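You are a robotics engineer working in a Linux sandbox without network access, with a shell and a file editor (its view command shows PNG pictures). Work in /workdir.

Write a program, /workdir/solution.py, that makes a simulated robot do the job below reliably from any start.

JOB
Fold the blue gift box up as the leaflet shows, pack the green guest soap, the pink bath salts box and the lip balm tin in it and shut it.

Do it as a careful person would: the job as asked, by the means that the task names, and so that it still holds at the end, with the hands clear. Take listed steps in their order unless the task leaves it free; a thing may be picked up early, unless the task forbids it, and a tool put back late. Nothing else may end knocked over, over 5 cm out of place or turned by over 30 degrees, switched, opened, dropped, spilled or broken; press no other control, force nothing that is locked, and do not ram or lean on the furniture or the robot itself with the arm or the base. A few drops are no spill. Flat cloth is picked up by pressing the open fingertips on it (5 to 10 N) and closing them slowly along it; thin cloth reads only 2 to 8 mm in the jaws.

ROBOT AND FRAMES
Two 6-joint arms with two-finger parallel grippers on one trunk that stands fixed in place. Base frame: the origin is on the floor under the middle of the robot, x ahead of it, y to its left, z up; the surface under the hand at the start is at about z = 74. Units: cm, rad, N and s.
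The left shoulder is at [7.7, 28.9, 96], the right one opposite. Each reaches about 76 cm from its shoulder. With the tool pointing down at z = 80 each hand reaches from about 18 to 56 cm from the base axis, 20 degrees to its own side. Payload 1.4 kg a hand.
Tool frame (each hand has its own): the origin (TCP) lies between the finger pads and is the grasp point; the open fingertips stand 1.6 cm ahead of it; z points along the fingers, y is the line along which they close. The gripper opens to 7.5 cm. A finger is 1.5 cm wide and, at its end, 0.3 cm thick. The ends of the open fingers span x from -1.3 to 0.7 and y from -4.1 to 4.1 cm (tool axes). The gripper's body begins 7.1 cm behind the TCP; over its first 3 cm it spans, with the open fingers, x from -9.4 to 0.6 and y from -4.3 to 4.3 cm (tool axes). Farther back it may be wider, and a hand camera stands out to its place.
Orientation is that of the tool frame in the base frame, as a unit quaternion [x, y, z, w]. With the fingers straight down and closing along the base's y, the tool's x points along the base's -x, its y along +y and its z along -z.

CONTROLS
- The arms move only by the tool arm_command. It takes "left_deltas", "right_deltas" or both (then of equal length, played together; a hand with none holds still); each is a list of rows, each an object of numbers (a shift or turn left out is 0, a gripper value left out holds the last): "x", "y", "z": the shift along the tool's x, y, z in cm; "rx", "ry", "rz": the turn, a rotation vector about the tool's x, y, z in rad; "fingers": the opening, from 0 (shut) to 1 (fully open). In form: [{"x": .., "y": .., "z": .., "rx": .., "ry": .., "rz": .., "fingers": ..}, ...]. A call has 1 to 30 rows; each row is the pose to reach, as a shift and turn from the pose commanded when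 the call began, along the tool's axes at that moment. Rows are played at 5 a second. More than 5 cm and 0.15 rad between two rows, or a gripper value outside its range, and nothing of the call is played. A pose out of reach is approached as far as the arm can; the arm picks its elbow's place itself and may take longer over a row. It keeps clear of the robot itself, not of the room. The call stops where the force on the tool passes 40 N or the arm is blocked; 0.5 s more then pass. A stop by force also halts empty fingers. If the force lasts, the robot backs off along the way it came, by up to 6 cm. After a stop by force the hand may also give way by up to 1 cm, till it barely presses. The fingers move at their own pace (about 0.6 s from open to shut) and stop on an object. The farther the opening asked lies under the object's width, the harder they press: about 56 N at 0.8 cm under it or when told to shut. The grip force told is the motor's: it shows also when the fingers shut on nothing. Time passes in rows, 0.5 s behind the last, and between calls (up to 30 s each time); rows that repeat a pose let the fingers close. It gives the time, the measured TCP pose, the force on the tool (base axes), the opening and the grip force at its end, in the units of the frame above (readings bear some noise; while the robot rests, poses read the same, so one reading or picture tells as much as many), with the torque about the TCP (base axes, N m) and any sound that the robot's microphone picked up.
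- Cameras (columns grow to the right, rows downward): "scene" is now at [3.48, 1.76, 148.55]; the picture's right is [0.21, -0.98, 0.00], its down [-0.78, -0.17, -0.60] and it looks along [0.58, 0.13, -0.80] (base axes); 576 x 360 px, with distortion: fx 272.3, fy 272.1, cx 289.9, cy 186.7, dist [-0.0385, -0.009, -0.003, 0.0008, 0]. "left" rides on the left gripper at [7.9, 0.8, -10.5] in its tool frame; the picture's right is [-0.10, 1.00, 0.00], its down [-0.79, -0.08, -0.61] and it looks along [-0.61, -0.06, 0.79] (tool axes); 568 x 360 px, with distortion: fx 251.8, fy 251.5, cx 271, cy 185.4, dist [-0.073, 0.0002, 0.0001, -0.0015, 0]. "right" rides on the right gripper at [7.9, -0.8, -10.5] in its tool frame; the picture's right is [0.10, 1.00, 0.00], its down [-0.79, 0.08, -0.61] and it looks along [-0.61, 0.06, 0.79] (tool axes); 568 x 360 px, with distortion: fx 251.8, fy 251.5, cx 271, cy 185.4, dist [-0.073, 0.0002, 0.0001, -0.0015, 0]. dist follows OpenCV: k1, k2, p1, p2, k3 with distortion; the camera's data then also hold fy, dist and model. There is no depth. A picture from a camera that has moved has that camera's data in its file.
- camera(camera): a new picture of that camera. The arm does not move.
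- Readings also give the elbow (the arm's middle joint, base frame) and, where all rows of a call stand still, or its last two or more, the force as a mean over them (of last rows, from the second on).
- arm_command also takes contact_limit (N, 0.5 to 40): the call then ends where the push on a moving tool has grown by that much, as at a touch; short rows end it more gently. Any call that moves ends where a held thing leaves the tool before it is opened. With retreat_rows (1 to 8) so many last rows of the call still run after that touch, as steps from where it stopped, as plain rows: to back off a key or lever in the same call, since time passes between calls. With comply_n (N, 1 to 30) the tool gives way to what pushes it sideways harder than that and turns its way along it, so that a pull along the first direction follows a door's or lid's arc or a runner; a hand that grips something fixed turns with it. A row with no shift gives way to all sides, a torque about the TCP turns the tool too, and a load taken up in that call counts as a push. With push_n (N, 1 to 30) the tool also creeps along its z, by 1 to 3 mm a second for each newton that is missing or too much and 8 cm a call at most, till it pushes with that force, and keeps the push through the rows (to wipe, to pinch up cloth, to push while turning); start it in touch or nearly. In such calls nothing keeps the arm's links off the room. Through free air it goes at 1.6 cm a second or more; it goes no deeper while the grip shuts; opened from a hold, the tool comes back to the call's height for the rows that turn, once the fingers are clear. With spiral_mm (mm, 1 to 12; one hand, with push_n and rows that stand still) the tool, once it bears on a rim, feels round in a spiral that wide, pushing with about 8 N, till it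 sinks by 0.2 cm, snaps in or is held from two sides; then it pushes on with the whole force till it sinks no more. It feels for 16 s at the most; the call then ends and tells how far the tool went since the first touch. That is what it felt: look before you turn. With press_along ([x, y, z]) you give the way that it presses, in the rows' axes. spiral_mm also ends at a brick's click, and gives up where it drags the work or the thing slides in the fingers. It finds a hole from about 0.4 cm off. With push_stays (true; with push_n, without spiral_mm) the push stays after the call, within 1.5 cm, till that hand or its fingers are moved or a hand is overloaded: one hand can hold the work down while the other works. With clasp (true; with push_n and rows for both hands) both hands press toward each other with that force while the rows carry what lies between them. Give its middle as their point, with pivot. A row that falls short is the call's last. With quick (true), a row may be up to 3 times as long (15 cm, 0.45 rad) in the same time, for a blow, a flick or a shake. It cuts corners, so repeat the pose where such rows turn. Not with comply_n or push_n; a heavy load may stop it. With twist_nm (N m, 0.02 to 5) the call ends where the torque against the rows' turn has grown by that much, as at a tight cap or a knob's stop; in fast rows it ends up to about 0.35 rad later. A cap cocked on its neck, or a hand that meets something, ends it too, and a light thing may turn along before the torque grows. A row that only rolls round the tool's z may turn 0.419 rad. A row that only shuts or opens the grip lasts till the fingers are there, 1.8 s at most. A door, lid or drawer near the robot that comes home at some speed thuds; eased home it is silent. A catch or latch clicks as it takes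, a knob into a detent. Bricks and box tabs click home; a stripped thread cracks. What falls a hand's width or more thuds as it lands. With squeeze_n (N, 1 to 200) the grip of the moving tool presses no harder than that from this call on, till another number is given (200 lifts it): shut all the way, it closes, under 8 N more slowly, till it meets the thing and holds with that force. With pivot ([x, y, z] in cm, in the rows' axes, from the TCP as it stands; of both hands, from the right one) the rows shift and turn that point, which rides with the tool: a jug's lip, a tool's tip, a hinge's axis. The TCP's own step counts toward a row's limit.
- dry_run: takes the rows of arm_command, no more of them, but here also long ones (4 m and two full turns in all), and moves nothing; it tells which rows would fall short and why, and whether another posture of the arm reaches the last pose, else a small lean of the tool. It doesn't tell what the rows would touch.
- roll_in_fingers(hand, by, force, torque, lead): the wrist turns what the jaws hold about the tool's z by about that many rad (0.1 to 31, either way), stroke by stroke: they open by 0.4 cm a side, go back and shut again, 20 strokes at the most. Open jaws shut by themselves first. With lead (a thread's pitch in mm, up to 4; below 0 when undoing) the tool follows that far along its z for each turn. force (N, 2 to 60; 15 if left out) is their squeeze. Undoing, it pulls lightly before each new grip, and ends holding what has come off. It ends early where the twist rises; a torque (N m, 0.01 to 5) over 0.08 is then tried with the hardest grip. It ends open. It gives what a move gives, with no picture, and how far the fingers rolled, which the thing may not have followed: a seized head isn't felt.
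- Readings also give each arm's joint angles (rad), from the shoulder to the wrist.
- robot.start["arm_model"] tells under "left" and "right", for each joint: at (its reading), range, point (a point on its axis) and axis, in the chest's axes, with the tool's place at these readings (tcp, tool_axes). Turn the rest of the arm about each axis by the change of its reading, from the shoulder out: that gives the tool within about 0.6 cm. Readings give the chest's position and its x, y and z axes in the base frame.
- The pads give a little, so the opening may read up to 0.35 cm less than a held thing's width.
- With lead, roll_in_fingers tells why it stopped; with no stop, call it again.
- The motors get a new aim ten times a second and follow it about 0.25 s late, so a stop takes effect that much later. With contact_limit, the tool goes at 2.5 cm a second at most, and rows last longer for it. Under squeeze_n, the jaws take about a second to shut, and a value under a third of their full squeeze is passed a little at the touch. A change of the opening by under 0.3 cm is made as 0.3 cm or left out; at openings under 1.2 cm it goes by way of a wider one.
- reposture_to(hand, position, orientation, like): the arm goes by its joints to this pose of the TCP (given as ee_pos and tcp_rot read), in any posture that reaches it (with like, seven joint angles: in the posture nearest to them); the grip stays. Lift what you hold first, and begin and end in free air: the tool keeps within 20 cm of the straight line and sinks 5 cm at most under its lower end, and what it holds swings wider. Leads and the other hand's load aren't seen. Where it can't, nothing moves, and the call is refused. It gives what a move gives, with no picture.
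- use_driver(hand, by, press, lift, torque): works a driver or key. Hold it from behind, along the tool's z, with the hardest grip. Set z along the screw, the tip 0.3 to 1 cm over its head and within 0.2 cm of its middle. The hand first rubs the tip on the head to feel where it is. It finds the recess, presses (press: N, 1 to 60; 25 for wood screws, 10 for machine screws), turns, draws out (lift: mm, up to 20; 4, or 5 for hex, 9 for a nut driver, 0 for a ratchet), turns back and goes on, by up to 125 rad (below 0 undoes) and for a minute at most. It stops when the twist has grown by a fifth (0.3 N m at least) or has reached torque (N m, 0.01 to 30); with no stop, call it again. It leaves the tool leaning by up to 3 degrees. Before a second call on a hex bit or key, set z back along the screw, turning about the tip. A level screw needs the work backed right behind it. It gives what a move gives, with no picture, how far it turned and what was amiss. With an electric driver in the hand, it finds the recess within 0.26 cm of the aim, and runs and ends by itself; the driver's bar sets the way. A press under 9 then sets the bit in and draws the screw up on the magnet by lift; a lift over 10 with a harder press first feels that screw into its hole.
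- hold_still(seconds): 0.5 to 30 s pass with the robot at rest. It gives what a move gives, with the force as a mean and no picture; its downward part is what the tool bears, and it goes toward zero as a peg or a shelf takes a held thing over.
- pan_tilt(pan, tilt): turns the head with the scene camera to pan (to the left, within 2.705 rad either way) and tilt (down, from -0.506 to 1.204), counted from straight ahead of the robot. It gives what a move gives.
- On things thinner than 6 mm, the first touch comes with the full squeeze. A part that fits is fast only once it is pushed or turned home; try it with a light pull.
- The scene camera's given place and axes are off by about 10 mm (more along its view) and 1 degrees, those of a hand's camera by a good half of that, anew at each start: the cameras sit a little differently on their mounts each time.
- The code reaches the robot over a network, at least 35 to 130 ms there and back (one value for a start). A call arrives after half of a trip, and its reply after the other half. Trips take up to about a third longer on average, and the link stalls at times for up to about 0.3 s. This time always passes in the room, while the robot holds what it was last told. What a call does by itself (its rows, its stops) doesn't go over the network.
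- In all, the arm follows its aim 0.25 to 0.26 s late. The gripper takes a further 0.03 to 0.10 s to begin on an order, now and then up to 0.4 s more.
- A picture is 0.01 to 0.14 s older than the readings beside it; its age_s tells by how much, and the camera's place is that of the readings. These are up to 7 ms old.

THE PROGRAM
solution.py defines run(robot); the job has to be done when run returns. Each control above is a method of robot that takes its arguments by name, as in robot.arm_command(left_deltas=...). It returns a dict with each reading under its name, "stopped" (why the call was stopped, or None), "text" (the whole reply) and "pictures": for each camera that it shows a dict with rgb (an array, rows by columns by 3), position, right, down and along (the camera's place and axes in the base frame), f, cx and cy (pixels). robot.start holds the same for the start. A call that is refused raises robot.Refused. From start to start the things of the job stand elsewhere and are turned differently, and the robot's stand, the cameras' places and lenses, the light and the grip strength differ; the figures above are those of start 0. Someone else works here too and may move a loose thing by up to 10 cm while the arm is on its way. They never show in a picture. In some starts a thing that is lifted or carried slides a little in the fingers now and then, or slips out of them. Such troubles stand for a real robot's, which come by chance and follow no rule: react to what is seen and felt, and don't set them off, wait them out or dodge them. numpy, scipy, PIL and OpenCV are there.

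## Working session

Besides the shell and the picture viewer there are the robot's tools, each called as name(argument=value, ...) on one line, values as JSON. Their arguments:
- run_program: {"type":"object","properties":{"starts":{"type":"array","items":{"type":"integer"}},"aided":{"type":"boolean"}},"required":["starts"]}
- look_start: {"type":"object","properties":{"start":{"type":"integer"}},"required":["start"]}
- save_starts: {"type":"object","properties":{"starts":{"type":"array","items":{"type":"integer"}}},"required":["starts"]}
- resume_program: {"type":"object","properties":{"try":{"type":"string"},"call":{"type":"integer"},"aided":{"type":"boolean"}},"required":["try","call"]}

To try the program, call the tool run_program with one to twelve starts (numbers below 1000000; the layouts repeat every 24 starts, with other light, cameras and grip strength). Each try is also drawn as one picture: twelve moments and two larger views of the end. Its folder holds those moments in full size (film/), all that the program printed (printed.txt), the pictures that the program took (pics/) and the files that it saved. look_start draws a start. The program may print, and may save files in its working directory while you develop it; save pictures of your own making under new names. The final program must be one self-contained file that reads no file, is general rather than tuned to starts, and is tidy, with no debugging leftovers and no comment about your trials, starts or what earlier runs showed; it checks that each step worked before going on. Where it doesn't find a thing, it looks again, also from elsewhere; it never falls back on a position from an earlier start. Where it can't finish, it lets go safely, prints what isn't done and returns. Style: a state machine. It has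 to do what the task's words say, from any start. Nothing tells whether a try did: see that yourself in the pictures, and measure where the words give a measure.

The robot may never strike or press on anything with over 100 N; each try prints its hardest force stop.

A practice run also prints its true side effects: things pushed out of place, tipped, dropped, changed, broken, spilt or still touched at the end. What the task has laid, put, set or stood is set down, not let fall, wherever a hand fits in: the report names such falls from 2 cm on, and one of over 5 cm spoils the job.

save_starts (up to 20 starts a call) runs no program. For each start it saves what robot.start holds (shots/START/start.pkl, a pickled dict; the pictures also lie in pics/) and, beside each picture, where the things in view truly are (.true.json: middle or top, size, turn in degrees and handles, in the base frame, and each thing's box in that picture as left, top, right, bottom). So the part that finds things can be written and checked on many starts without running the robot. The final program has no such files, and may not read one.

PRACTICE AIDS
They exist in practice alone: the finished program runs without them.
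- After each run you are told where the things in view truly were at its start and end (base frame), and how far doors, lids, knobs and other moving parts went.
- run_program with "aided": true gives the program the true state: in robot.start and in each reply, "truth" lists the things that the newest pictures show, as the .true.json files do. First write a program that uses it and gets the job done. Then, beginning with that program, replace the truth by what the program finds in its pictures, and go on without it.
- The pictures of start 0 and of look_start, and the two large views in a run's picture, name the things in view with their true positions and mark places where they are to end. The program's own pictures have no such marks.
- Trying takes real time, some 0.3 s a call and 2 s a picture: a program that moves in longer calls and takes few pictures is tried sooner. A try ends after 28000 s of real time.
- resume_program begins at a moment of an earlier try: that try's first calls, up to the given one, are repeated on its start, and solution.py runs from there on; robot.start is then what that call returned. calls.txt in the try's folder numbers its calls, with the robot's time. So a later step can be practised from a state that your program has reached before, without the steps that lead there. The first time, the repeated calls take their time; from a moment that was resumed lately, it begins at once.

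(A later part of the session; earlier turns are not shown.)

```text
truly, parts that move: blue gift box right inner wall turns from 90 (shut) to 0 (open) degrees: 0 at the start, -0.1 to 106.3 on the way, 94.4 at the end; blue gift box right wall top turns from 90 (shut) to 0 (open) degrees: 0 at the start, 0 to 156.9 on the way, 85 at the end; blue gift box right front ear turns from 90 (shut) to 0 (open) degrees: -0 at the start, -26.1 to 139.8 on the way, 89.5 at the end; blue gift box front wall turns from 90 (shut) to 0 (open) degrees: 0 at the start, 0 to 145.8 on the way, 89.2 at the end; blue gift box right outer wall turns from 90 (shut) to 0 (open) degrees: -0 at the start, -0.1 to 90.6 on the way, 89.6 at the end; blue gift box left front ear turns from 90 (shut) to 0 (open) degrees: -0 at the start, -26.1 to 140.3 on the way, 89.5 at the end; blue gift box right back ear turns from 90 (shut) to 0 (open) degrees: 0 at the start, 0 to 161.2 on the way, 89.5 at the end; blue gift box left outer wall turns from 90 (shut) to 0 (open) degrees: -0 at the start, -0.1 to 90.4 on the way, 89.6 at the end
The box is folded, packed and shut.

start 80: the program ran to its end; ended at 968 s after 505 calls; force stops 0; side effects: none; picture: runs/088_start80/film.png
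truly, at the start (base frame, cm): blue gift box middle [44.2, 24.6, 74.1], turned -98.0 degrees; green guest soap middle [57.3, -9.7, 75.4], turned -19.0 degrees; blue gift box inside top [44.5, 24.6, 74.3], turned -98.0 degrees; pink bath salts box middle [54.8, -17.1, 75.4], turned -19.0 degrees; lip balm tin middle [52.3, -24.5, 75.3], turned -19.0 degrees; blue gift box right front ear middle [33.6, 13.9, 74.1], turned to -0.0 degrees (shut 90.0, open 0.0); blue gift box front wall middle [35.2, 25.9, 74.1], turned to 0.0 degrees (shut 90.0, open 0.0); blue gift box right outer wall middle [42.3, 11.8, 74.1], turned to -0.0 degrees (shut 90.0, open 0.0); blue gift box right wall top middle [41.8, 8.3, 74.1], turned to 0.0 degrees (shut 90.0, open 0.0); blue gift box right inner wall middle [41.3, 4.9, 74.1], turned to 0.0 degrees (shut 90.0, open 0.0); blue gift box right back ear middle [51.3, 11.4, 74.1], turned to 0.0 degrees (shut 90.0, open 0.0); blue gift box back wall middle [53.1, 23.4, 74.1], turned to -0.0 degrees (shut 90.0, open 0.0); blue gift box left front ear middle [37.1, 37.9, 74.1], turned to -0.0 degrees (shut 90.0, open 0.0); blue gift box left outer wall middle [46.0, 37.5, 74.1], turned to -0.0 degrees (shut 90.0, open 0.0); blue gift box left wall top middle [46.5, 41.0, 74.1], turned to 0.0 degrees (shut 90.0, open 0.0); blue gift box left back ear middle [54.7, 35.4, 74.1], turned to 0.0 degrees (shut 90.0, open 0.0)
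truly, at the end (base frame, cm): blue gift box middle [41.1, 9.9, 74.1], turned -89.0 degrees; blue gift box left wall top middle [41.0, 19.4, 80.5], turned to 85.2 degrees (shut 90.0, open 0.0); blue gift box left front ear middle [37.7, 19.4, 77.2], turned to 89.5 degrees (shut 90.0, open 0.0); blue gift box left outer wall middle [41.0, 19.7, 77.3], turned to 89.6 degrees (shut 90.0, open 0.0); blue gift box left lid wing middle [41.1, 18.6, 77.9], turned to 89.4 degrees (shut 90.0, open 0.0); blue gift box left inner wall middle [41.0, 19.0, 77.4], turned to 94.2 degrees (shut 90.0, open 0.0); blue gift box left back ear middle [44.2, 19.4, 77.1], turned to 89.5 degrees (shut 90.0, open 0.0); blue gift box front wall middle [35.2, 9.8, 77.3], turned to 89.2 degrees (shut 90.0, open 0.0); blue gift box tuck flap middle [35.5, 9.8, 77.2], turned to 88.5 degrees (shut 90.0, open 0.0); blue gift box lid middle [41.2, 9.9, 80.2], turned to 91.1 degrees (shut 90.0, open 0.0); blue gift box back wall middle [47.0, 10.0, 77.3], turned to 91.2 degrees (shut 90.0, open 0.0); blue gift box right wall top middle [41.2, 0.4, 80.5], turned to 84.1 degrees (shut 90.0, open 0.0); wooden gift tray middle [54.8, -17.1, 74.5], turned -19.0 degrees; blue gift box right outer wall middle [41.2, 0.0, 77.3], turned to 89.6 degrees (shut 90.0, open 0.0); blue gift box right inner wall middle [41.2, 0.8, 77.4], turned to 95.2 degrees (shut 90.0, open 0.0); blue gift box right lid wing middle [41.3, 1.2, 77.9], turned to 89.3 degrees (shut 90.0, open 0.0)
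truly, parts that move: blue gift box right front ear turns from 90 (shut) to 0 (open) degrees: -0 at the start, -26.5 to 139.8 on the way, 89.5 at the end; blue gift box front wall turns from 90 (shut) to 0 (open) degrees: 0 at the start, 0 to 145.9 on the way, 89.2 at the end; blue gift box right outer wall turns from 90 (shut) to 0 (open) degrees: -0 at the start, -0.1 to 90.6 on the way, 89.6 at the end; blue gift box right wall top turns from 90 (shut) to 0 (open) degrees: 0 at the start, 0 to 156.9 on the way, 84.1 at the end; blue gift box right inner wall turns from 90 (shut) to 0 (open) degrees: 0 at the start, -0.1 to 107.9 on the way, 95.2 at the end; blue gift box right back ear turns from 90 (shut) to 0 (open) degrees: 0 at the start, -0.1 to 162.6 on the way, 89.5 at the end; blue gift box back wall turns from 90 (shut) to 0 (open) degrees: -0 at the start, -0.1 to 92.3 on the way, 91.2 at the end; blue gift box left front ear turns from 90 (shut) to 0 (open) degrees: -0 at the start, -26.5 to 140.2 on the way, 89.5 at the end
266   STOP stopped in row 4 (right hand): the held thing left the tool; the commanded pose is now the measured one
289   STOP stopped in row 11 (right hand): the arm was blocked; the commanded pose is now the measured one
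stopped in row 11 (right hand): the arm was blocked; the commanded pose is now the measured one
339   STOP stopped in row 4 (right hand): the held thing left the tool; the commanded pose is now the measured one
put the gift in: the fingers do not hold the soap
The box is folded, packed and shut.

start 81: the program ran to its end; ended at 908 s after 465 calls; force stops 0; side effects: none; picture: runs/088_start81/film.png
truly, at the start (base frame, cm): blue gift box middle [39.8, 12.2, 74.1], turned -88.0 degrees; green guest soap middle [39.4, -25.8, 75.4], turned 126.0 degrees; blue gift box inside top [40.2, 12.2, 74.3], turned -88.0 degrees; pink bath salts box middle [45.7, -21.2, 75.4], turned 126.0 degrees; lip balm tin middle [51.9, -16.6, 75.3], turned 126.0 degrees; blue gift box front wall middle [30.8, 11.8, 74.1], turned to 0.0 degrees (shut 90.0, open 0.0); blue gift box right front ear middle [31.4, -0.3, 74.1], turned to -0.0 degrees (shut 90.0, open 0.0); blue gift box right outer wall middle [40.3, -0.8, 74.1], turned to -0.0 degrees (shut 90.0, open 0.0); blue gift box left front ear middle [30.4, 23.9, 74.1], turned to -0.0 degrees (shut 90.0, open 0.0); blue gift box right wall top middle [40.5, -4.3, 74.1], turned to 0.0 degrees (shut 90.0, open 0.0); blue gift box back wall middle [48.8, 12.6, 74.1], turned to -0.0 degrees (shut 90.0, open 0.0); blue gift box left outer wall middle [39.2, 25.2, 74.1], turned to -0.0 degrees (shut 90.0, open 0.0); blue gift box right inner wall middle [40.6, -7.7, 74.1], turned to 0.0 degrees (shut 90.0, open 0.0); blue gift box right back ear middle [49.2, 0.5, 74.1], turned to 0.0 degrees (shut 90.0, open 0.0); blue gift box left wall top middle [39.1, 28.7, 74.1], turned to 0.0 degrees (shut 90.0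, open 0.0); blue gift box left back ear middle [48.2, 24.7, 74.1], turned to 0.0 degrees (shut 90.0, open 0.0)
truly, at the end (base frame, cm): blue gift box middle [37.8, 9.8, 74.1], turned -88.0 degrees; blue gift box left wall top middle [37.4, 19.3, 80.5], turned to 83.4 degrees (shut 90.0, open 0.0); blue gift box left front ear middle [34.1, 19.1, 77.2], turned to 89.5 degrees (shut 90.0, open 0.0); blue gift box left outer wall middle [37.4, 19.6, 77.3], turned to 89.6 degrees (shut 90.0, open 0.0); blue gift box left inner wall middle [37.4, 18.9, 77.4], turned to 95.9 degrees (shut 90.0, open 0.0); blue gift box left lid wing middle [37.5, 18.5, 77.9], turned to 89.5 degrees (shut 90.0, open 0.0); blue gift box left back ear middle [40.6, 19.4, 77.1], turned to 89.5 degrees (shut 90.0, open 0.0); wooden gift tray middle [45.7, -21.2, 74.5], turned 126.0 degrees; blue gift box front wall middle [31.9, 9.5, 77.3], turned to 89.2 degrees (shut 90.0, open 0.0); blue gift box lid middle [37.8, 9.8, 80.2], turned to 91.1 degrees (shut 90.0, open 0.0); blue gift box tuck flap middle [32.2, 9.5, 77.2], turned to 88.5 degrees (shut 90.0, open 0.0); blue gift box right wall top middle [38.2, 0.3, 80.5], turned to 86.8 degrees (shut 90.0, open 0.0); blue gift box back wall middle [43.6, 10.0, 77.3], turned to 91.2 degrees (shut 90.0, open 0.0); blue gift box right outer wall middle [38.2, -0.1, 77.3], turned to 89.6 degrees (shut 90.0, open 0.0); blue gift box right inner wall middle [38.2, 0.6, 77.4], turned to 92.6 degrees (shut 90.0, open 0.0); blue gift box right lid wing middle [38.2, 1.1, 77.9], turned to 90.5 degrees (shut 90.0, open 0.0)
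truly, parts that move: blue gift box front wall turns from 90 (shut) to 0 (open) degrees: 0 at the start, 0 to 147.4 on the way, 89.2 at the end; blue gift box right front ear turns from 90 (shut) to 0 (open) degrees: -0 at the start, -29.6 to 140.3 on the way, 89.5 at the end; blue gift box right outer wall turns from 90 (shut) to 0 (open) degrees: -0 at the start, -0.1 to 90.6 on the way, 89.6 at the end; blue gift box left front ear turns from 90 (shut) to 0 (open) degrees: -0 at the start, -29.6 to 140.1 on the way, 89.5 at the end; blue gift box right wall top turns from 90 (shut) to 0 (open) degrees: 0 at the start, 0 to 156.7 on the way, 86.8 at the end; blue gift box back wall turns from 90 (shut) to 0 (open) degrees: -0 at the start, -0.9 to 92.3 on the way, 91.2 at the end; blue gift box left outer wall turns from 90 (shut) to 0 (open) degrees: -0 at the start, -0 to 90.4 on the way, 89.6 at the end; blue gift box right inner wall turns from 90 (shut) to 0 (open) degrees: 0 at the start, -0.1 to 108.1 on the way, 92.6 at the end
The box is folded, packed and shut.

start 82: the program ran to its end; ended at 1024 s after 551 calls; force stops 0; side effects: none; picture: runs/088_start82/film.png
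truly, at the start (base frame, cm): blue gift box middle [38.5, 12.4, 74.1], turned -54.0 degrees; green guest soap middle [36.7, -23.1, 75.4], turned 33.0 degrees; blue gift box inside top [38.8, 12.6, 74.3], turned -54.0 degrees; pink bath salts box middle [40.9, -29.7, 75.4], turned 33.0 degrees; lip balm tin middle [45.2, -36.2, 75.3], turned 33.0 degrees; blue gift box front wall middle [31.1, 7.1, 74.1], turned to 0.0 degrees (shut 90.0, open 0.0); wooden gift tray middle [40.9, -29.7, 74.5], turned 33.0 degrees; blue gift box left front ear middle [24.1, 17.0, 74.1], turned to -0.0 degrees (shut 90.0, open 0.0); blue gift box right front ear middle [38.3, -2.6, 74.1], turned to -0.0 degrees (shut 90.0, open 0.0); blue gift box left outer wall middle [30.9, 23.0, 74.1], turned to -0.0 degrees (shut 90.0, open 0.0); blue gift box right outer wall middle [46.1, 1.9, 74.1], turned to -0.0 degrees (shut 90.0, open 0.0); blue gift box left wall top middle [28.8, 25.8, 74.1], turned to 0.0 degrees (shut 90.0, open 0.0); blue gift box right wall top middle [48.1, -1.0, 74.1], turned to 0.0 degrees (shut 90.0, open 0.0); blue gift box back wall middle [45.8, 17.7, 74.1], turned to -0.0 degrees (shut 90.0, open 0.0); blue gift box left inner wall middle [26.8, 28.6, 74.1], turned to 0.0 degrees (shut 90.0, open 0.0); blue gift box right inner wall middle [50.1, -3.7, 74.1], turned to 0.0 degrees (shut 90.0, open 0.0)
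truly, at the end (base frame, cm): blue gift box middle [38.3, 9.8, 74.1], turned -88.0 degrees; wooden gift tray middle [40.9, -29.7, 74.5], turned 33.0 degrees; blue gift box left wall top middle [38.0, 19.3, 80.5], turned to 84.0 degrees (shut 90.0, open 0.0); blue gift box left front ear middle [34.7, 19.2, 77.2], turned to 89.5 degrees (shut 90.0, open 0.0); blue gift box left outer wall middle [38.0, 19.6, 77.3], turned to 89.6 degrees (shut 90.0, open 0.0); blue gift box left lid wing middle [38.1, 18.5, 77.9], turned to 89.1 degrees (shut 90.0, open 0.0); blue gift box left inner wall middle [38.0, 18.9, 77.4], turned to 95.3 degrees (shut 90.0, open 0.0); blue gift box left back ear middle [41.2, 19.4, 77.1], turned to 89.5 degrees (shut 90.0, open 0.0); blue gift box lid middle [38.4, 9.8, 80.2], turned to 91.1 degrees (shut 90.0, open 0.0); blue gift box front wall middle [32.4, 9.6, 77.3], turned to 89.2 degrees (shut 90.0, open 0.0); blue gift box tuck flap middle [32.7, 9.6, 77.2], turned to 88.5 degrees (shut 90.0, open 0.0); blue gift box back wall middle [44.2, 9.9, 77.3], turned to 91.2 degrees (shut 90.0, open 0.0); blue gift box right wall top middle [38.6, 0.2, 80.5], turned to 85.7 degrees (shut 90.0, open 0.0); blue gift box right outer wall middle [38.6, -0.1, 77.3], turned to 89.6 degrees (shut 90.0, open 0.0); blue gift box right inner wall middle [38.6, 0.6, 77.4], turned to 93.6 degrees (shut 90.0, open 0.0); blue gift box right lid wing middle [38.7, 1.1, 77.9], turned to 89.5 degrees (shut 90.0, open 0.0)
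truly, parts that move: blue gift box front wall turns from 90 (shut) to 0 (open) degrees: 0 at the start, 0 to 146.9 on the way, 89.2 at the end; blue gift box left front ear turns from 90 (shut) to 0 (open) degrees: -0 at the start, -27.9 to 140.1 on the way, 89.5 at the end; blue gift box right front ear turns from 90 (shut) to 0 (open) degrees: -0 at the start, -27.9 to 140.2 on the way, 89.5 at the end; blue gift box left outer wall turns from 90 (shut) to 0 (open) degrees: -0 at the start, -0.1 to 90.4 on the way, 89.6 at the end; blue gift box right outer wall turns from 90 (shut) to 0 (open) degrees: -0 at the start, -0.1 to 91.1 on the way, 89.6 at the end; blue gift box left wall top turns from 90 (shut) to 0 (open) degrees: 0 at the start, 0 to 156.9 on the way, 84 at the end; blue gift box right wall top turns from 90 (shut) to 0 (open) degrees: 0 at the start, 0 to 157 on the way, 85.7 at the end; blue gift box back wall turns from 90 (shut) to 0 (open) degrees: -0 at the start, -1.7 to 92.3 on the way, 91.2 at the end
front wall: the card is not under the hand that holds it down
319   STOP stopped in row 11 (left hand): the arm was blocked; the commanded pose is now the measured one
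stopped in row 11 (left hand): the arm was blocked; the commanded pose is now the measured one
The box is folded, packed and shut.

start 83: the program ran to its end; ended at 995 s after 500 calls; force stops 0; side effects: none; picture: runs/088_start83/film.png
truly, at the start (base frame, cm): blue gift box middle [38.6, 8.8, 74.1], turned -94.0 degrees; green guest soap middle [49.3, -19.1, 75.4], turned -4.0 degrees; blue gift box inside top [39.0, 8.8, 74.3], turned -94.0 degrees; pink bath salts box middle [48.8, -26.9, 75.4], turned -4.0 degrees; lip balm tin middle [48.2, -34.7, 75.3], turned -4.0 degrees; blue gift box right front ear middle [28.8, -2.6, 74.1], turned to -0.0 degrees (shut 90.0, open 0.0); blue gift box front wall middle [29.6, 9.5, 74.1], turned to 0.0 degrees (shut 90.0, open 0.0); blue gift box right outer wall middle [37.6, -4.1, 74.1], turned to -0.0 degrees (shut 90.0, open 0.0); blue gift box right wall top middle [37.3, -7.6, 74.1], turned to 0.0 degrees (shut 90.0, open 0.0); blue gift box right inner wall middle [37.1, -11.0, 74.1], turned to 0.0 degrees (shut 90.0, open 0.0); wooden gift tray middle [48.8, -26.9, 74.5], turned -4.0 degrees; blue gift box left front ear middle [30.6, 21.6, 74.1], turned to -0.0 degrees (shut 90.0, open 0.0); blue gift box right back ear middle [46.5, -3.9, 74.1], turned to 0.0 degrees (shut 90.0, open 0.0); blue gift box back wall middle [47.6, 8.2, 74.1], turned to -0.0 degrees (shut 90.0, open 0.0); blue gift box left outer wall middle [39.6, 21.8, 74.1], turned to -0.0 degrees (shut 90.0, open 0.0); blue gift box left wall top middle [39.8, 25.3, 74.1], turned to 0.0 degrees (shut 90.0, open 0.0)
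truly, at the end (base frame, cm): blue gift box middle [37.9, 9.4, 74.1], turned -88.0 degrees; blue gift box left wall top middle [37.6, 19.0, 80.5], turned to 85.3 degrees (shut 90.0, open 0.0); blue gift box left front ear middle [34.3, 18.8, 77.2], turned to 89.5 degrees (shut 90.0, open 0.0); blue gift box left outer wall middle [37.6, 19.3, 77.3], turned to 89.6 degrees (shut 90.0, open 0.0); blue gift box left inner wall middle [37.6, 18.6, 77.4], turned to 94.0 degrees (shut 90.0, open 0.0); blue gift box left lid wing middle [37.7, 18.1, 77.9], turned to 89.7 degrees (shut 90.0, open 0.0); blue gift box left back ear middle [40.8, 19.0, 77.1], turned to 89.5 degrees (shut 90.0, open 0.0); wooden gift tray middle [48.8, -26.9, 74.5], turned -4.0 degrees; blue gift box front wall middle [31.9, 9.2, 77.3], turned to 89.3 degrees (shut 90.0, open 0.0); blue gift box tuck flap middle [32.2, 9.3, 77.2], turned to 88.4 degrees (shut 90.0, open 0.0); blue gift box lid middle [37.9, 9.4, 80.2], turned to 91.2 degrees (shut 90.0, open 0.0); blue gift box right wall top middle [38.2, -0.1, 80.5], turned to 84.4 degrees (shut 90.0, open 0.0); blue gift box back wall middle [43.7, 9.6, 77.3], turned to 91.1 degrees (shut 90.0, open 0.0); blue gift box right outer wall middle [38.2, -0.4, 77.3], turned to 89.6 degrees (shut 90.0, open 0.0); blue gift box right inner wall middle [38.2, 0.3, 77.4], turned to 94.9 degrees (shut 90.0, open 0.0); blue gift box right lid wing middle [38.2, 0.8, 77.9], turned to 90.3 degrees (shut 90.0, open 0.0)
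truly, parts that move: blue gift box right front ear turns from 90 (shut) to 0 (open) degrees: -0 at the start, -27 to 140.5 on the way, 89.5 at the end; blue gift box front wall turns from 90 (shut) to 0 (open) degrees: 0 at the start, 0 to 146.1 on the way, 89.3 at the end; blue gift box right outer wall turns from 90 (shut) to 0 (open) degrees: -0 at the start, -0 to 90.6 on the way, 89.6 at the end; blue gift box right wall top turns from 90 (shut) to 0 (open) degrees: 0 at the start, 0 to 156.8 on the way, 84.4 at the end; blue gift box right inner wall turns from 90 (shut) to 0 (open) degrees: 0 at the start, 0 to 108.8 on the way, 94.9 at the end; blue gift box left front ear turns from 90 (shut) to 0 (open) degrees: -0 at the start, -27 to 140.3 on the way, 89.5 at the end; blue gift box right back ear turns from 90 (shut) to 0 (open) degrees: 0 at the start, 0 to 162.4 on the way, 89.5 at the end; blue gift box back wall turns from 90 (shut) to 0 (open) degrees: -0 at the start, -0.6 to 92.3 on the way, 91.1 at the end
266   STOP stopped in row 4 (right hand): the held thing left the tool; the commanded pose is now the measured one
267   !! left hand out of reach, approached as fa row 10 (row 10: the arm would meet the robot's body; short by 1.2 cm and 0.052 rad)
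pick a gift: the fingers do not hold the tin
The box is folded, packed and shut.

start 85: the program ran to its end; ended at 955 s after 500 calls; force stops 0; side effects: none; picture: runs/088_start85/film.png
truly, at the start (base frame, cm): blue gift box middle [39.7, 14.2, 74.1], turned -85.0 degrees; green guest soap middle [52.8, -35.3, 75.4], turned 173.0 degrees; blue gift box inside top [40.1, 14.3, 74.3], turned -85.0 degrees; pink bath salts box middle [53.7, -27.6, 75.4], turned 173.0 degrees; lip balm tin middle [54.6, -19.8, 75.3], turned 173.0 degrees; blue gift box right front ear middle [31.8, 1.4, 74.1], turned to -0.0 degrees (shut 90.0, open 0.0); blue gift box front wall middle [30.7, 13.5, 74.1], turned to 0.0 degrees (shut 90.0, open 0.0); blue gift box right outer wall middle [40.7, 1.3, 74.1], turned to -0.0 degrees (shut 90.0, open 0.0); blue gift box right wall top middle [41.0, -2.2, 74.1], turned to 0.0 degrees (shut 90.0, open 0.0); blue gift box right inner wall middle [41.3, -5.6, 74.1], turned to 0.0 degrees (shut 90.0, open 0.0); blue gift box left front ear middle [29.8, 25.6, 74.1], turned to -0.0 degrees (shut 90.0, open 0.0); blue gift box right back ear middle [49.6, 2.9, 74.1], turned to 0.0 degrees (shut 90.0, open 0.0); blue gift box back wall middle [48.7, 15.0, 74.1], turned to -0.0 degrees (shut 90.0, open 0.0); blue gift box left outer wall middle [38.6, 27.2, 74.1], turned to -0.0 degrees (shut 90.0, open 0.0); blue gift box left wall top middle [38.4, 30.7, 74.1], turned to 0.0 degrees (shut 90.0, open 0.0); wooden gift tray middle [53.7, -27.6, 74.5], turned 173.0 degrees
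truly, at the end (base frame, cm): blue gift box middle [38.2, 9.8, 74.1], turned -87.0 degrees; lip balm tin middle [39.7, 4.3, 75.2], turned 165.0 degrees; blue gift box left wall top middle [37.6, 19.3, 80.5], turned to 81.7 degrees (shut 90.0, open 0.0); blue gift box left front ear middle [34.3, 19.1, 77.2], turned to 89.5 degrees (shut 90.0, open 0.0); blue gift box left outer wall middle [37.6, 19.6, 77.3], turned to 89.6 degrees (shut 90.0, open 0.0); blue gift box left inner wall middle [37.7, 18.9, 77.4], turned to 97.6 degrees (shut 90.0, open 0.0); blue gift box left lid wing middle [37.7, 18.5, 77.9], turned to 89.9 degrees (shut 90.0, open 0.0); blue gift box left back ear middle [40.8, 19.5, 77.1], turned to 89.5 degrees (shut 90.0, open 0.0); blue gift box lid middle [38.2, 9.8, 80.2], turned to 91.1 degrees (shut 90.0, open 0.0); blue gift box front wall middle [32.3, 9.5, 77.3], turned to 89.2 degrees (shut 90.0, open 0.0); blue gift box tuck flap middle [32.6, 9.5, 77.2], turned to 88.5 degrees (shut 90.0, open 0.0); wooden gift tray middle [53.7, -27.6, 74.5], turned 173.0 degrees; blue gift box back wall middle [44.0, 10.1, 77.3], turned to 91.2 degrees (shut 90.0, open 0.0); blue gift box right wall top middle [38.7, 0.3, 80.5], turned to 83.6 degrees (shut 90.0, open 0.0); blue gift box right front ear middle [35.4, 0.1, 77.2], turned to 89.5 degrees (shut 90.0, open 0.0); blue gift box right outer wall middle [38.8, 0.0, 77.3], turned to 89.6 degrees (shut 90.0, open 0.0)
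truly, parts that move: blue gift box right front ear turns from 90 (shut) to 0 (open) degrees: -0 at the start, -29.3 to 141.5 on the way, 89.5 at the end; blue gift box front wall turns from 90 (shut) to 0 (open) degrees: 0 at the start, 0 to 147.7 on the way, 89.2 at the end; blue gift box right outer wall turns from 90 (shut) to 0 (open) degrees: -0 at the start, -0 to 90.5 on the way, 89.6 at the end; blue gift box right wall top turns from 90 (shut) to 0 (open) degrees: 0 at the start, -0.2 to 157.1 on the way, 83.6 at the end; blue gift box right inner wall turns from 90 (shut) to 0 (open) degrees: 0 at the start, 0 to 107.8 on the way, 95.7 at the end; blue gift box left front ear turns from 90 (shut) to 0 (open) degrees: -0 at the start, -29.3 to 139.5 on the way, 89.5 at the end; blue gift box right back ear turns from 90 (shut) to 0 (open) degrees: 0 at the start, 0 to 160.6 on the way, 89.5 at the end; blue gift box back wall turns from 90 (shut) to 0 (open) degrees: -0 at the start, -0.2 to 92.3 on the way, 91.2 at the end
pick a gift: the fingers do not hold the salts
The box is folded, packed and shut.

start 86: the program ran to its end; ended at 941 s after 478 calls; force stops 0; side effects: none; picture: runs/088_start86/film.png
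truly, at the start (base frame, cm): blue gift box middle [43.8, 13.8, 74.1], turned -104.0 degrees; green guest soap middle [62.3, -15.3, 75.4], turned -35.0 degrees; blue gift box inside top [44.2, 13.7, 74.3], turned -104.0 degrees; pink bath salts box middle [57.8, -21.7, 75.4], turned -35.0 degrees; lip balm tin middle [53.3, -28.1, 75.3], turned -35.0 degrees; blue gift box right front ear middle [32.2, 4.3, 74.1], turned to -0.0 degrees (shut 90.0, open 0.0); blue gift box front wall middle [35.1, 16.1, 74.1], turned to 0.0 degrees (shut 90.0, open 0.0); blue gift box right outer wall middle [40.6, 1.3, 74.1], turned to -0.0 degrees (shut 90.0, open 0.0); blue gift box right wall top middle [39.7, -2.1, 74.1], turned to 0.0 degrees (shut 90.0, open 0.0); blue gift box right inner wall middle [38.9, -5.4, 74.1], turned to 0.0 degrees (shut 90.0, open 0.0); blue gift box left front ear middle [38.2, 27.8, 74.1], turned to -0.0 degrees (shut 90.0, open 0.0); blue gift box right back ear middle [49.4, -0.1, 74.1], turned to 0.0 degrees (shut 90.0, open 0.0); blue gift box back wall middle [52.6, 11.6, 74.1], turned to -0.0 degrees (shut 90.0, open 0.0); blue gift box left outer wall middle [47.1, 26.4, 74.1], turned to -0.0 degrees (shut 90.0, open 0.0); wooden gift tray middle [57.8, -21.7, 74.5], turned -35.0 degrees; blue gift box left wall top middle [47.9, 29.8, 74.1], turned to 0.0 degrees (shut 90.0, open 0.0)
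truly, at the end (base frame, cm): blue gift box middle [37.7, 10.2, 74.1], turned -85.0 degrees; green guest soap middle [38.4, 15.8, 75.3], turned 5.0 degrees; blue gift box inside top [38.1, 10.2, 74.3], turned -85.0 degrees; blue gift box left wall top middle [36.9, 19.6, 80.5], turned to 82.1 degrees (shut 90.0, open 0.0); blue gift box left front ear middle [33.6, 19.4, 77.2], turned to 89.5 degrees (shut 90.0, open 0.0); blue gift box left outer wall middle [36.9, 20.0, 77.3], turned to 89.6 degrees (shut 90.0, open 0.0); blue gift box left inner wall middle [37.0, 19.3, 77.4], turned to 97.2 degrees (shut 90.0, open 0.0); blue gift box left lid wing middle [37.1, 18.8, 77.9], turned to 90.0 degrees (shut 90.0, open 0.0); blue gift box left back ear middle [40.1, 19.9, 77.1], turned to 89.5 degrees (shut 90.0, open 0.0); blue gift box lid middle [37.7, 10.2, 80.2], turned to 91.1 degrees (shut 90.0, open 0.0); blue gift box front wall middle [31.8, 9.7, 77.3], turned to 89.2 degrees (shut 90.0, open 0.0); blue gift box tuck flap middle [32.1, 9.7, 77.2], turned to 88.5 degrees (shut 90.0, open 0.0); blue gift box right wall top middle [38.5, 0.7, 80.5], turned to 85.2 degrees (shut 90.0, open 0.0); blue gift box back wall middle [43.5, 10.6, 77.3], turned to 91.2 degrees (shut 90.0, open 0.0); blue gift box right front ear middle [35.2, 0.4, 77.2], turned to 89.5 degrees (shut 90.0, open 0.0); blue gift box right outer wall middle [38.5, 0.3, 77.3], turned to 89.6 degrees (shut 90.0, open 0.0)
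truly, parts that move: blue gift box right front ear turns from 90 (shut) to 0 (open) degrees: -0 at the start, -27.9 to 141 on the way, 89.5 at the end; blue gift box front wall turns from 90 (shut) to 0 (open) degrees: 0 at the start, 0 to 146.8 on the way, 89.2 at the end; blue gift box right outer wall turns from 90 (shut) to 0 (open) degrees: -0 at the start, -0.1 to 90.6 on the way, 89.6 at the end; blue gift box right wall top turns from 90 (shut) to 0 (open) degrees: 0 at the start, 0 to 156.8 on the way, 85.2 at the end; blue gift box right inner wall turns from 90 (shut) to 0 (open) degrees: 0 at the start, -0.1 to 109.7 on the way, 94.1 at the end; blue gift box left front ear turns from 90 (shut) to 0 (open) degrees: -0 at the start, -27.9 to 140.6 on the way, 89.5 at the end; blue gift box right back ear turns from 90 (shut) to 0 (open) degrees: 0 at the start, -0.1 to 161.2 on the way, 89.5 at the end; blue gift box back wall turns from 90 (shut) to 0 (open) degrees: -0 at the start, -1.2 to 92.3 on the way, 91.2 at the end
268   STOP stopped in row 4 (right hand): the held thing left the tool; the commanded pose is now the measured one
The box is folded, packed and shut.

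start 90: the program ran to its end; ended at 1009 s after 503 calls; force stops 0; side effects: none; picture: runs/088_start90/film.png
truly, at the start (base frame, cm): blue gift box middle [44.7, 11.4, 74.1], turned -132.0 degrees; green guest soap middle [37.9, -22.7, 75.4], turned 48.0 degrees; blue gift box inside top [45.0, 11.2, 74.3], turned -132.0 degrees; pink bath salts box middle [43.7, -27.9, 75.4], turned 48.0 degrees; lip balm tin middle [49.6, -33.0, 75.3], turned 48.0 degrees; blue gift box right front ear middle [30.0, 8.3, 74.1], turned to -0.0 degrees (shut 90.0, open 0.0); blue gift box right wall top middle [33.8, -0.9, 74.1], turned to 0.0 degrees (shut 90.0, open 0.0); blue gift box right inner wall middle [31.5, -3.5, 74.1], turned to 0.0 degrees (shut 90.0, open 0.0); blue gift box right outer wall middle [36.1, 1.7, 74.1], turned to -0.0 degrees (shut 90.0, open 0.0); blue gift box front wall middle [38.0, 17.4, 74.1], turned to 0.0 degrees (shut 90.0, open 0.0); blue gift box right back ear middle [43.3, -3.6, 74.1], turned to 0.0 degrees (shut 90.0, open 0.0); blue gift box back wall middle [51.5, 5.4, 74.1], turned to -0.0 degrees (shut 90.0, open 0.0); wooden gift tray middle [43.7, -27.9, 74.5], turned 48.0 degrees; blue gift box right lid wing middle [50.9, -8.8, 74.1], turned to 0.0 degrees (shut 90.0, open 0.0); blue gift box left front ear middle [46.1, 26.4, 74.1], turned to -0.0 degrees (shut 90.0, open 0.0); blue gift box left outer wall middle [53.4, 21.1, 74.1], turned to -0.0 degrees (shut 90.0, open 0.0)
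truly, at the end (base frame, cm): blue gift box middle [38.6, 10.6, 74.1], turned -87.0 degrees; blue gift box left wall top middle [38.1, 20.1, 80.5], turned to 81.7 degrees (shut 90.0, open 0.0); blue gift box left front ear middle [34.8, 19.9, 77.2], turned to 89.5 degrees (shut 90.0, open 0.0); wooden gift tray middle [43.7, -27.9, 74.5], turned 48.0 degrees; blue gift box left outer wall middle [38.1, 20.4, 77.3], turned to 89.6 degrees (shut 90.0, open 0.0); blue gift box left inner wall middle [38.1, 19.7, 77.4], turned to 97.6 degrees (shut 90.0, open 0.0); blue gift box left lid wing middle [38.2, 19.3, 77.9], turned to 89.9 degrees (shut 90.0, open 0.0); blue gift box left back ear middle [41.3, 20.3, 77.1], turned to 89.5 degrees (shut 90.0, open 0.0); blue gift box front wall middle [32.6, 10.3, 77.3], turned to 89.2 degrees (shut 90.0, open 0.0); blue gift box lid middle [38.6, 10.6, 80.2], turned to 91.1 degrees (shut 90.0, open 0.0); blue gift box tuck flap middle [32.9, 10.3, 77.2], turned to 88.5 degrees (shut 90.0, open 0.0); blue gift box back wall middle [44.4, 10.9, 77.3], turned to 91.2 degrees (shut 90.0, open 0.0); blue gift box right wall top middle [39.1, 1.1, 80.5], turned to 84.3 degrees (shut 90.0, open 0.0); blue gift box right front ear middle [35.8, 0.9, 77.2], turned to 89.5 degrees (shut 90.0, open 0.0); blue gift box right outer wall middle [39.1, 0.7, 77.3], turned to 89.6 degrees (shut 90.0, open 0.0); blue gift box right inner wall middle [39.0, 1.5, 77.4], turned to 95.0 degrees (shut 90.0, open 0.0)
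truly, parts that move: blue gift box right front ear turns from 90 (shut) to 0 (open) degrees: -0 at the start, -23.2 to 139.9 on the way, 89.5 at the end; blue gift box right wall top turns from 90 (shut) to 0 (open) degrees: 0 at the start, -0.2 to 156.9 on the way, 84.3 at the end; blue gift box right inner wall turns from 90 (shut) to 0 (open) degrees: 0 at the start, 0 to 106.6 on the way, 95 at the end; blue gift box right outer wall turns from 90 (shut) to 0 (open) degrees: -0 at the start, -0 to 90.6 on the way, 89.6 at the end; blue gift box front wall turns from 90 (shut) to 0 (open) degrees: 0 at the start, 0 to 144.7 on the way, 89.2 at the end; blue gift box right back ear turns from 90 (shut) to 0 (open) degrees: 0 at the start, -0.1 to 163.1 on the way, 89.5 at the end; blue gift box back wall turns from 90 (shut) to 0 (open) degrees: -0 at the start, -0.7 to 92.3 on the way, 91.2 at the end; blue gift box right lid wing turns from 90 (shut) to 0 (open) degrees: 0 at the start, -3.9 to 172 on the way, 90 at the end
The box is folded, packed and shut.

start 93: the program ran to its end; ended at 926 s after 476 calls; force stops 0; side effects: none; picture: runs/088_start93/film.png
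truly, at the start (base frame, cm): blue gift box middle [38.9, -0.8, 74.1], turned -86.0 degrees; green guest soap middle [48.5, -37.6, 75.4], turned 159.0 degrees; blue gift box inside top [39.3, -0.8, 74.3], turned -86.0 degrees; pink bath salts box middle [51.3, -30.3, 75.4], turned 159.0 degrees; lip balm tin middle [54.2, -23.0, 75.3], turned 159.0 degrees; blue gift box front wall middle [29.9, -1.5, 74.1], turned to 0.0 degrees (shut 90.0, open 0.0); blue gift box left front ear middle [29.2, 10.6, 74.1], turned to -0.0 degrees (shut 90.0, open 0.0); blue gift box right front ear middle [30.8, -13.5, 74.1], turned to -0.0 degrees (shut 90.0, open 0.0); blue gift box left outer wall middle [38.0, 12.1, 74.1], turned to -0.0 degrees (shut 90.0, open 0.0); blue gift box left wall top middle [37.8, 15.6, 74.1], turned to 0.0 degrees (shut 90.0, open 0.0); blue gift box right inner wall middle [40.3, -20.7, 74.1], turned to 0.0 degrees (shut 90.0, open 0.0); blue gift box right wall top middle [40.0, -17.3, 74.1], turned to 0.0 degrees (shut 90.0, open 0.0); blue gift box right outer wall middle [39.8, -13.8, 74.1], turned to -0.0 degrees (shut 90.0, open 0.0); blue gift box back wall middle [48.0, -0.2, 74.1], turned to -0.0 degrees (shut 90.0, open 0.0); blue gift box left inner wall middle [37.6, 19.0, 74.1], turned to 0.0 degrees (shut 90.0, open 0.0); blue gift box left back ear middle [47.0, 11.8, 74.1], turned to 0.0 degrees (shut 90.0, open 0.0)
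truly, at the end (base frame, cm): blue gift box middle [38.6, 10.2, 74.1], turned -88.0 degrees; blue gift box left wall top middle [38.2, 19.7, 80.5], turned to 82.3 degrees (shut 90.0, open 0.0); blue gift box left front ear middle [34.9, 19.5, 77.2], turned to 89.5 degrees (shut 90.0, open 0.0); blue gift box left outer wall middle [38.2, 20.0, 77.3], turned to 89.6 degrees (shut 90.0, open 0.0); blue gift box left inner wall middle [38.2, 19.3, 77.4], turned to 96.9 degrees (shut 90.0, open 0.0); blue gift box left lid wing middle [38.3, 18.9, 77.9], turned to 89.1 degrees (shut 90.0, open 0.0); blue gift box left back ear middle [41.4, 19.8, 77.1], turned to 89.5 degrees (shut 90.0, open 0.0); wooden gift tray middle [51.3, -30.3, 74.5], turned 159.0 degrees; blue gift box front wall middle [32.7, 9.9, 77.3], turned to 89.2 degrees (shut 90.0, open 0.0); blue gift box lid middle [38.6, 10.2, 80.2], turned to 91.1 degrees (shut 90.0, open 0.0); blue gift box tuck flap middle [33.0, 9.9, 77.2], turned to 88.5 degrees (shut 90.0, open 0.0); blue gift box back wall middle [44.4, 10.4, 77.3], turned to 91.2 degrees (shut 90.0, open 0.0); blue gift box right wall top middle [39.0, 0.7, 80.5], turned to 83.7 degrees (shut 90.0, open 0.0); blue gift box right front ear middle [35.7, 0.5, 77.2], turned to 89.5 degrees (shut 90.0, open 0.0); blue gift box right outer wall middle [39.0, 0.3, 77.3], turned to 89.6 degrees (shut 90.0, open 0.0); blue gift box right inner wall middle [39.0, 1.0, 77.4], turned to 95.6 degrees (shut 90.0, open 0.0)
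truly, parts that move: blue gift box front wall turns from 90 (shut) to 0 (open) degrees: 0 at the start, 0 to 145.2 on the way, 89.2 at the end; blue gift box left front ear turns from 90 (shut) to 0 (open) degrees: -0 at the start, -24.5 to 140.1 on the way, 89.5 at the end; blue gift box right front ear turns from 90 (shut) to 0 (open) degrees: -0 at the start, -24.5 to 139.9 on the way, 89.5 at the end; blue gift box left outer wall turns from 90 (shut) to 0 (open) degrees: -0 at the start, -0.1 to 90.4 on the way, 89.6 at the end; blue gift box left wall top turns from 90 (shut) to 0 (open) degrees: 0 at the start, -0.3 to 156.9 on the way, 82.3 at the end; blue gift box right inner wall turns from 90 (shut) to 0 (open) degrees: 0 at the start, 0 to 109.6 on the way, 95.6 at the end; blue gift box right wall top turns from 90 (shut) to 0 (open) degrees: 0 at the start, 0 to 157 on the way, 83.7 at the end; blue gift box right outer wall turns from 90 (shut) to 0 (open) degrees: -0 at the start, -0.1 to 90.6 on the way, 89.6 at the end
The box is folded, packed and shut.

start 94: the program ran to its end; ended at 990 s after 501 calls; force stops 0; side effects: none; picture: runs/088_start94/film.png
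truly, at the start (base frame, cm): blue gift box middle [45.1, 26.3, 74.1], turned -83.0 degrees; green guest soap middle [53.8, -16.9, 75.4], turned -71.0 degrees; blue gift box inside top [45.5, 26.3, 74.3], turned -83.0 degrees; pink bath salts box middle [46.5, -19.5, 75.4], turned -71.0 degrees; lip balm tin middle [39.1, -22.1, 75.3], turned -71.0 degrees; blue gift box front wall middle [36.2, 25.2, 74.1], turned to 0.0 degrees (shut 90.0, open 0.0); blue gift box right front ear middle [37.8, 13.1, 74.1], turned to -0.0 degrees (shut 90.0, open 0.0); blue gift box right outer wall middle [46.7, 13.4, 74.1], turned to -0.0 degrees (shut 90.0, open 0.0); blue gift box right wall top middle [47.2, 9.9, 74.1], turned to 0.0 degrees (shut 90.0, open 0.0); blue gift box left front ear middle [34.8, 37.2, 74.1], turned to -0.0 degrees (shut 90.0, open 0.0); blue gift box right inner wall middle [47.6, 6.5, 74.1], turned to 0.0 degrees (shut 90.0, open 0.0); blue gift box back wall middle [54.1, 27.4, 74.1], turned to -0.0 degrees (shut 90.0, open 0.0); blue gift box right back ear middle [55.5, 15.3, 74.1], turned to 0.0 degrees (shut 90.0, open 0.0); blue gift box left outer wall middle [43.5, 39.2, 74.1], turned to -0.0 degrees (shut 90.0, open 0.0); blue gift box left wall top middle [43.1, 42.6, 74.1], turned to 0.0 degrees (shut 90.0, open 0.0); blue gift box left back ear middle [52.5, 39.4, 74.1], turned to 0.0 degrees (shut 90.0, open 0.0)
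truly, at the end (base frame, cm): blue gift box middle [38.7, 10.8, 74.1], turned -86.0 degrees; green guest soap middle [39.5, 16.7, 75.3], turned -176.0 degrees; blue gift box left wall top middle [38.1, 20.3, 80.5], turned to 83.0 degrees (shut 90.0, open 0.0); blue gift box left front ear middle [34.8, 20.1, 77.2], turned to 89.5 degrees (shut 90.0, open 0.0); blue gift box left outer wall middle [38.1, 20.6, 77.3], turned to 89.6 degrees (shut 90.0, open 0.0); blue gift box left lid wing middle [38.2, 19.5, 77.9], turned to 89.1 degrees (shut 90.0, open 0.0); blue gift box left inner wall middle [38.2, 19.9, 77.4], turned to 96.3 degrees (shut 90.0, open 0.0); blue gift box left back ear middle [41.3, 20.5, 77.1], turned to 89.5 degrees (shut 90.0, open 0.0); wooden gift tray middle [46.5, -19.5, 74.5], turned -71.0 degrees; blue gift box front wall middle [32.8, 10.4, 77.3], turned to 89.2 degrees (shut 90.0, open 0.0); blue gift box lid middle [38.7, 10.8, 80.2], turned to 91.1 degrees (shut 90.0, open 0.0); blue gift box tuck flap middle [33.1, 10.5, 77.2], turned to 88.5 degrees (shut 90.0, open 0.0); blue gift box back wall middle [44.5, 11.2, 77.3], turned to 91.2 degrees (shut 90.0, open 0.0); blue gift box right wall top middle [39.3, 1.3, 80.5], turned to 84.4 degrees (shut 90.0, open 0.0); blue gift box right front ear middle [36.0, 1.1, 77.2], turned to 89.5 degrees (shut 90.0, open 0.0); blue gift box right outer wall middle [39.3, 1.0, 77.3], turned to 89.6 degrees (shut 90.0, open 0.0)
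truly, parts that move: blue gift box front wall turns from 90 (shut) to 0 (open) degrees: 0 at the start, 0 to 146 on the way, 89.2 at the end; blue gift box right front ear turns from 90 (shut) to 0 (open) degrees: -0 at the start, -26.9 to 140.7 on the way, 89.5 at the end; blue gift box right outer wall turns from 90 (shut) to 0 (open) degrees: -0 at the start, -0.1 to 90.7 on the way, 89.6 at the end; blue gift box right wall top turns from 90 (shut) to 0 (open) degrees: 0 at the start, -0.4 to 156.7 on the way, 84.4 at the end; blue gift box left front ear turns from 90 (shut) to 0 (open) degrees: -0 at the start, -26.9 to 139.9 on the way, 89.5 at the end; blue gift box right inner wall turns from 90 (shut) to 0 (open) degrees: 0 at the start, 0 to 108.1 on the way, 94.9 at the end; blue gift box back wall turns from 90 (shut) to 0 (open) degrees: -0 at the start, -0.4 to 92.3 on the way, 91.2 at the end; blue gift box right back ear turns from 90 (shut) to 0 (open) degrees: 0 at the start, 0 to 162.9 on the way, 89.5 at the end
267   STOP stopped in row 2 (right hand): the held thing left the tool; the commanded pose is now the measured one
268   STOP stopped in row 10 (left hand): the arm was blocked; the commanded pose is now the measured one
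stopped in row 10 (left hand): the arm was blocked; the commanded pose is now the measured one
pick a gift: row 23 steps farther than a row can; nothing moved
The box is folded, packed and shut.
```

```bash
cd /workdir; for s in 80 82 83 85 94; do echo "=== $s"; grep -B7 -A9 "FAILED" runs/088_start$s/notes.txt | cut -c1-190; done
```

```text
=== 80
## pick a gift call 331
332 seen 246 0.0 err(-0.7 0.5 0.7)  
333 gifts soap:err(-0.8 0.8 1) salts:err(-0.7 0.7 1) tin:err(-0.7 0.7 -71)  
335 closer soap err(-0.7 0.5 1)  
338 gripped 4.47 30  
339   STOP stopped in row 4 (right hand): the held thing left the tool; the commanded pose is now the measured one
## put the gift in call 341
342 FAILED put the gift in: the fingers do not hold the soap
359 seen 247 0.0 err(-0.7 0.5 0.6)  
359 recovered err(-0.7 0.5 0.6)   
## place the box2 call 359
## pick a gift2 call 359
360 seen 225 0.0 err(-0.7 0.7 0.5)  
361 gifts soap:err(-0.9 0.8 2) salts:err(-0.7 0.8 1) tin:err(-0.7 0.6 -71)  
363 closer soap err(-0.8 0.7 0)  
366 gripped 4.47 30  
## put the gift in2 call 367
=== 82
102 holding right [-2.56 -8.72 -0.21]  
103 seen 361 0.0 err(-0.6 0.5 0.3)  
106 pinched 0.22 Lbe=90 
107 tipped front=30 Lout=2 Rout=2 (38.8, 10.5, -88.0, 30)
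## front wall call 115
120 holding right [-4.59  2.42 -0.49] Rout=0 front=7 (43.3, 9.8, -88.0, 0)
121 seen 303 0.0 err(-0.6 0.5 0.4)  
121 FAILED front wall: the card is not under the hand that holds it down
138 seen 375 0.0 err(-0.6 0.5 0.5)  
138 recovered err(-0.6 0.5 0.5) front:8  
## front crease2 call 138
145 holding right [-2.56 -8.92 -0.28] front=2 (43.2, 9.8, -88.0, 2)
146 seen 315 0.0 err(-0.4 0.6 0.5)  
149 pinched 0.22  
150 tipped front=45 Rout=3 (41.5, 9.7, -88.0, 45)
## front wall2 call 158
163 holding right [-4.43  2.63 -0.5 ] Rout=0 front=19 (43.0, 9.6, -88.0, 0)
=== 83
368 seen 203 0.0 err(1.6 0.5 0.1)  
368 put salts [-0.3   0.84] soap(-5.7 1.0 1.3 y-1 t0) salts(-0.3 1.1 1.3 y0 t0)  
## pick a gift3 call 368
369 seen 200 0.0 err(1.6 0.5 0.1)  
370 gifts tin:err(1.5 0.2 -86)  
372 closer tin err(1.5 0.0 49)  
375 gripped 0.0 30  
375 FAILED pick a gift3: the fingers do not hold the tin
392 seen 207 0.0 err(1.5 0.5 0.1)  
392 recovered err(1.5 0.5 0.1)   
## place the box2 call 392
## pick a gift4 call 392
393 seen 204 0.0 err(1.6 0.5 0.1)  
394 gifts tin:err(1.5 0.3 7)  
396 closer tin err(1.4 0.0 -83)  
399 gripped 4.25 30  
## put the gift in3 call 400
=== 85
349 seen 189 0.0 err(0.7 0.4 0.7)  
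349 put soap [-5.36  0.71] soap(-5.4 1.1 1.3 y1 t0)  
## pick a gift2 call 349
350 seen 197 0.0 err(0.6 0.5 0.7)  
351 gifts salts:err(1.1 0.5 1) tin:err(0.9 0.5 -83)  
353 closer salts err(0.5 0.2 1)  
356 gripped 0.0 30  
356 FAILED pick a gift2: the fingers do not hold the salts
373 seen 196 0.0 err(0.6 0.4 0.7)  
373 recovered err(0.6 0.4 0.7)   
## place the box2 call 373
## pick a gift3 call 373
374 seen 195 0.0 err(0.6 0.4 0.7)  
375 gifts salts:err(1.1 0.4 0) tin:err(0.9 0.5 -83)  
377 closer salts err(0.5 0.1 1)  
380 gripped 3.98 30  
## put the gift in2 call 381
=== 94
318 light 0.94 2 Lin=98 Ltop=82 
323 seen 146 0.0 err(0.9 -0.1 -0.4)  
## place the box call 323
335 seen 179 0.0 err(0.9 0.1 -0.4)  (37.2, 10.5, -89.0, 0)
## pick a gift call 335
336 seen 173 0.0 err(0.9 0.1 -0.3)  
337 gifts soap:err(0.6 -0.3 0) salts:err(0.6 -0.3 0) tin:err(0.5 -0.3 -64)  
337 FAILED pick a gift: row 23 steps farther than a row can; nothing moved
354 seen 174 0.0 err(0.9 0.1 -0.4)  
354 recovered err(0.9 0.1 -0.4)   
## place the box2 call 354
## pick a gift2 call 354
355 seen 180 0.0 err(0.9 0.1 -0.4)  
356 gifts soap:err(0.6 -0.3 -1) salts:err(0.7 -0.3 0) tin:err(0.5 -0.3 -64)  
358 closer soap err(0.4 -0.5 -1)  
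361 gripped 4.6 30 back=89 
## put the gift in call 362
```

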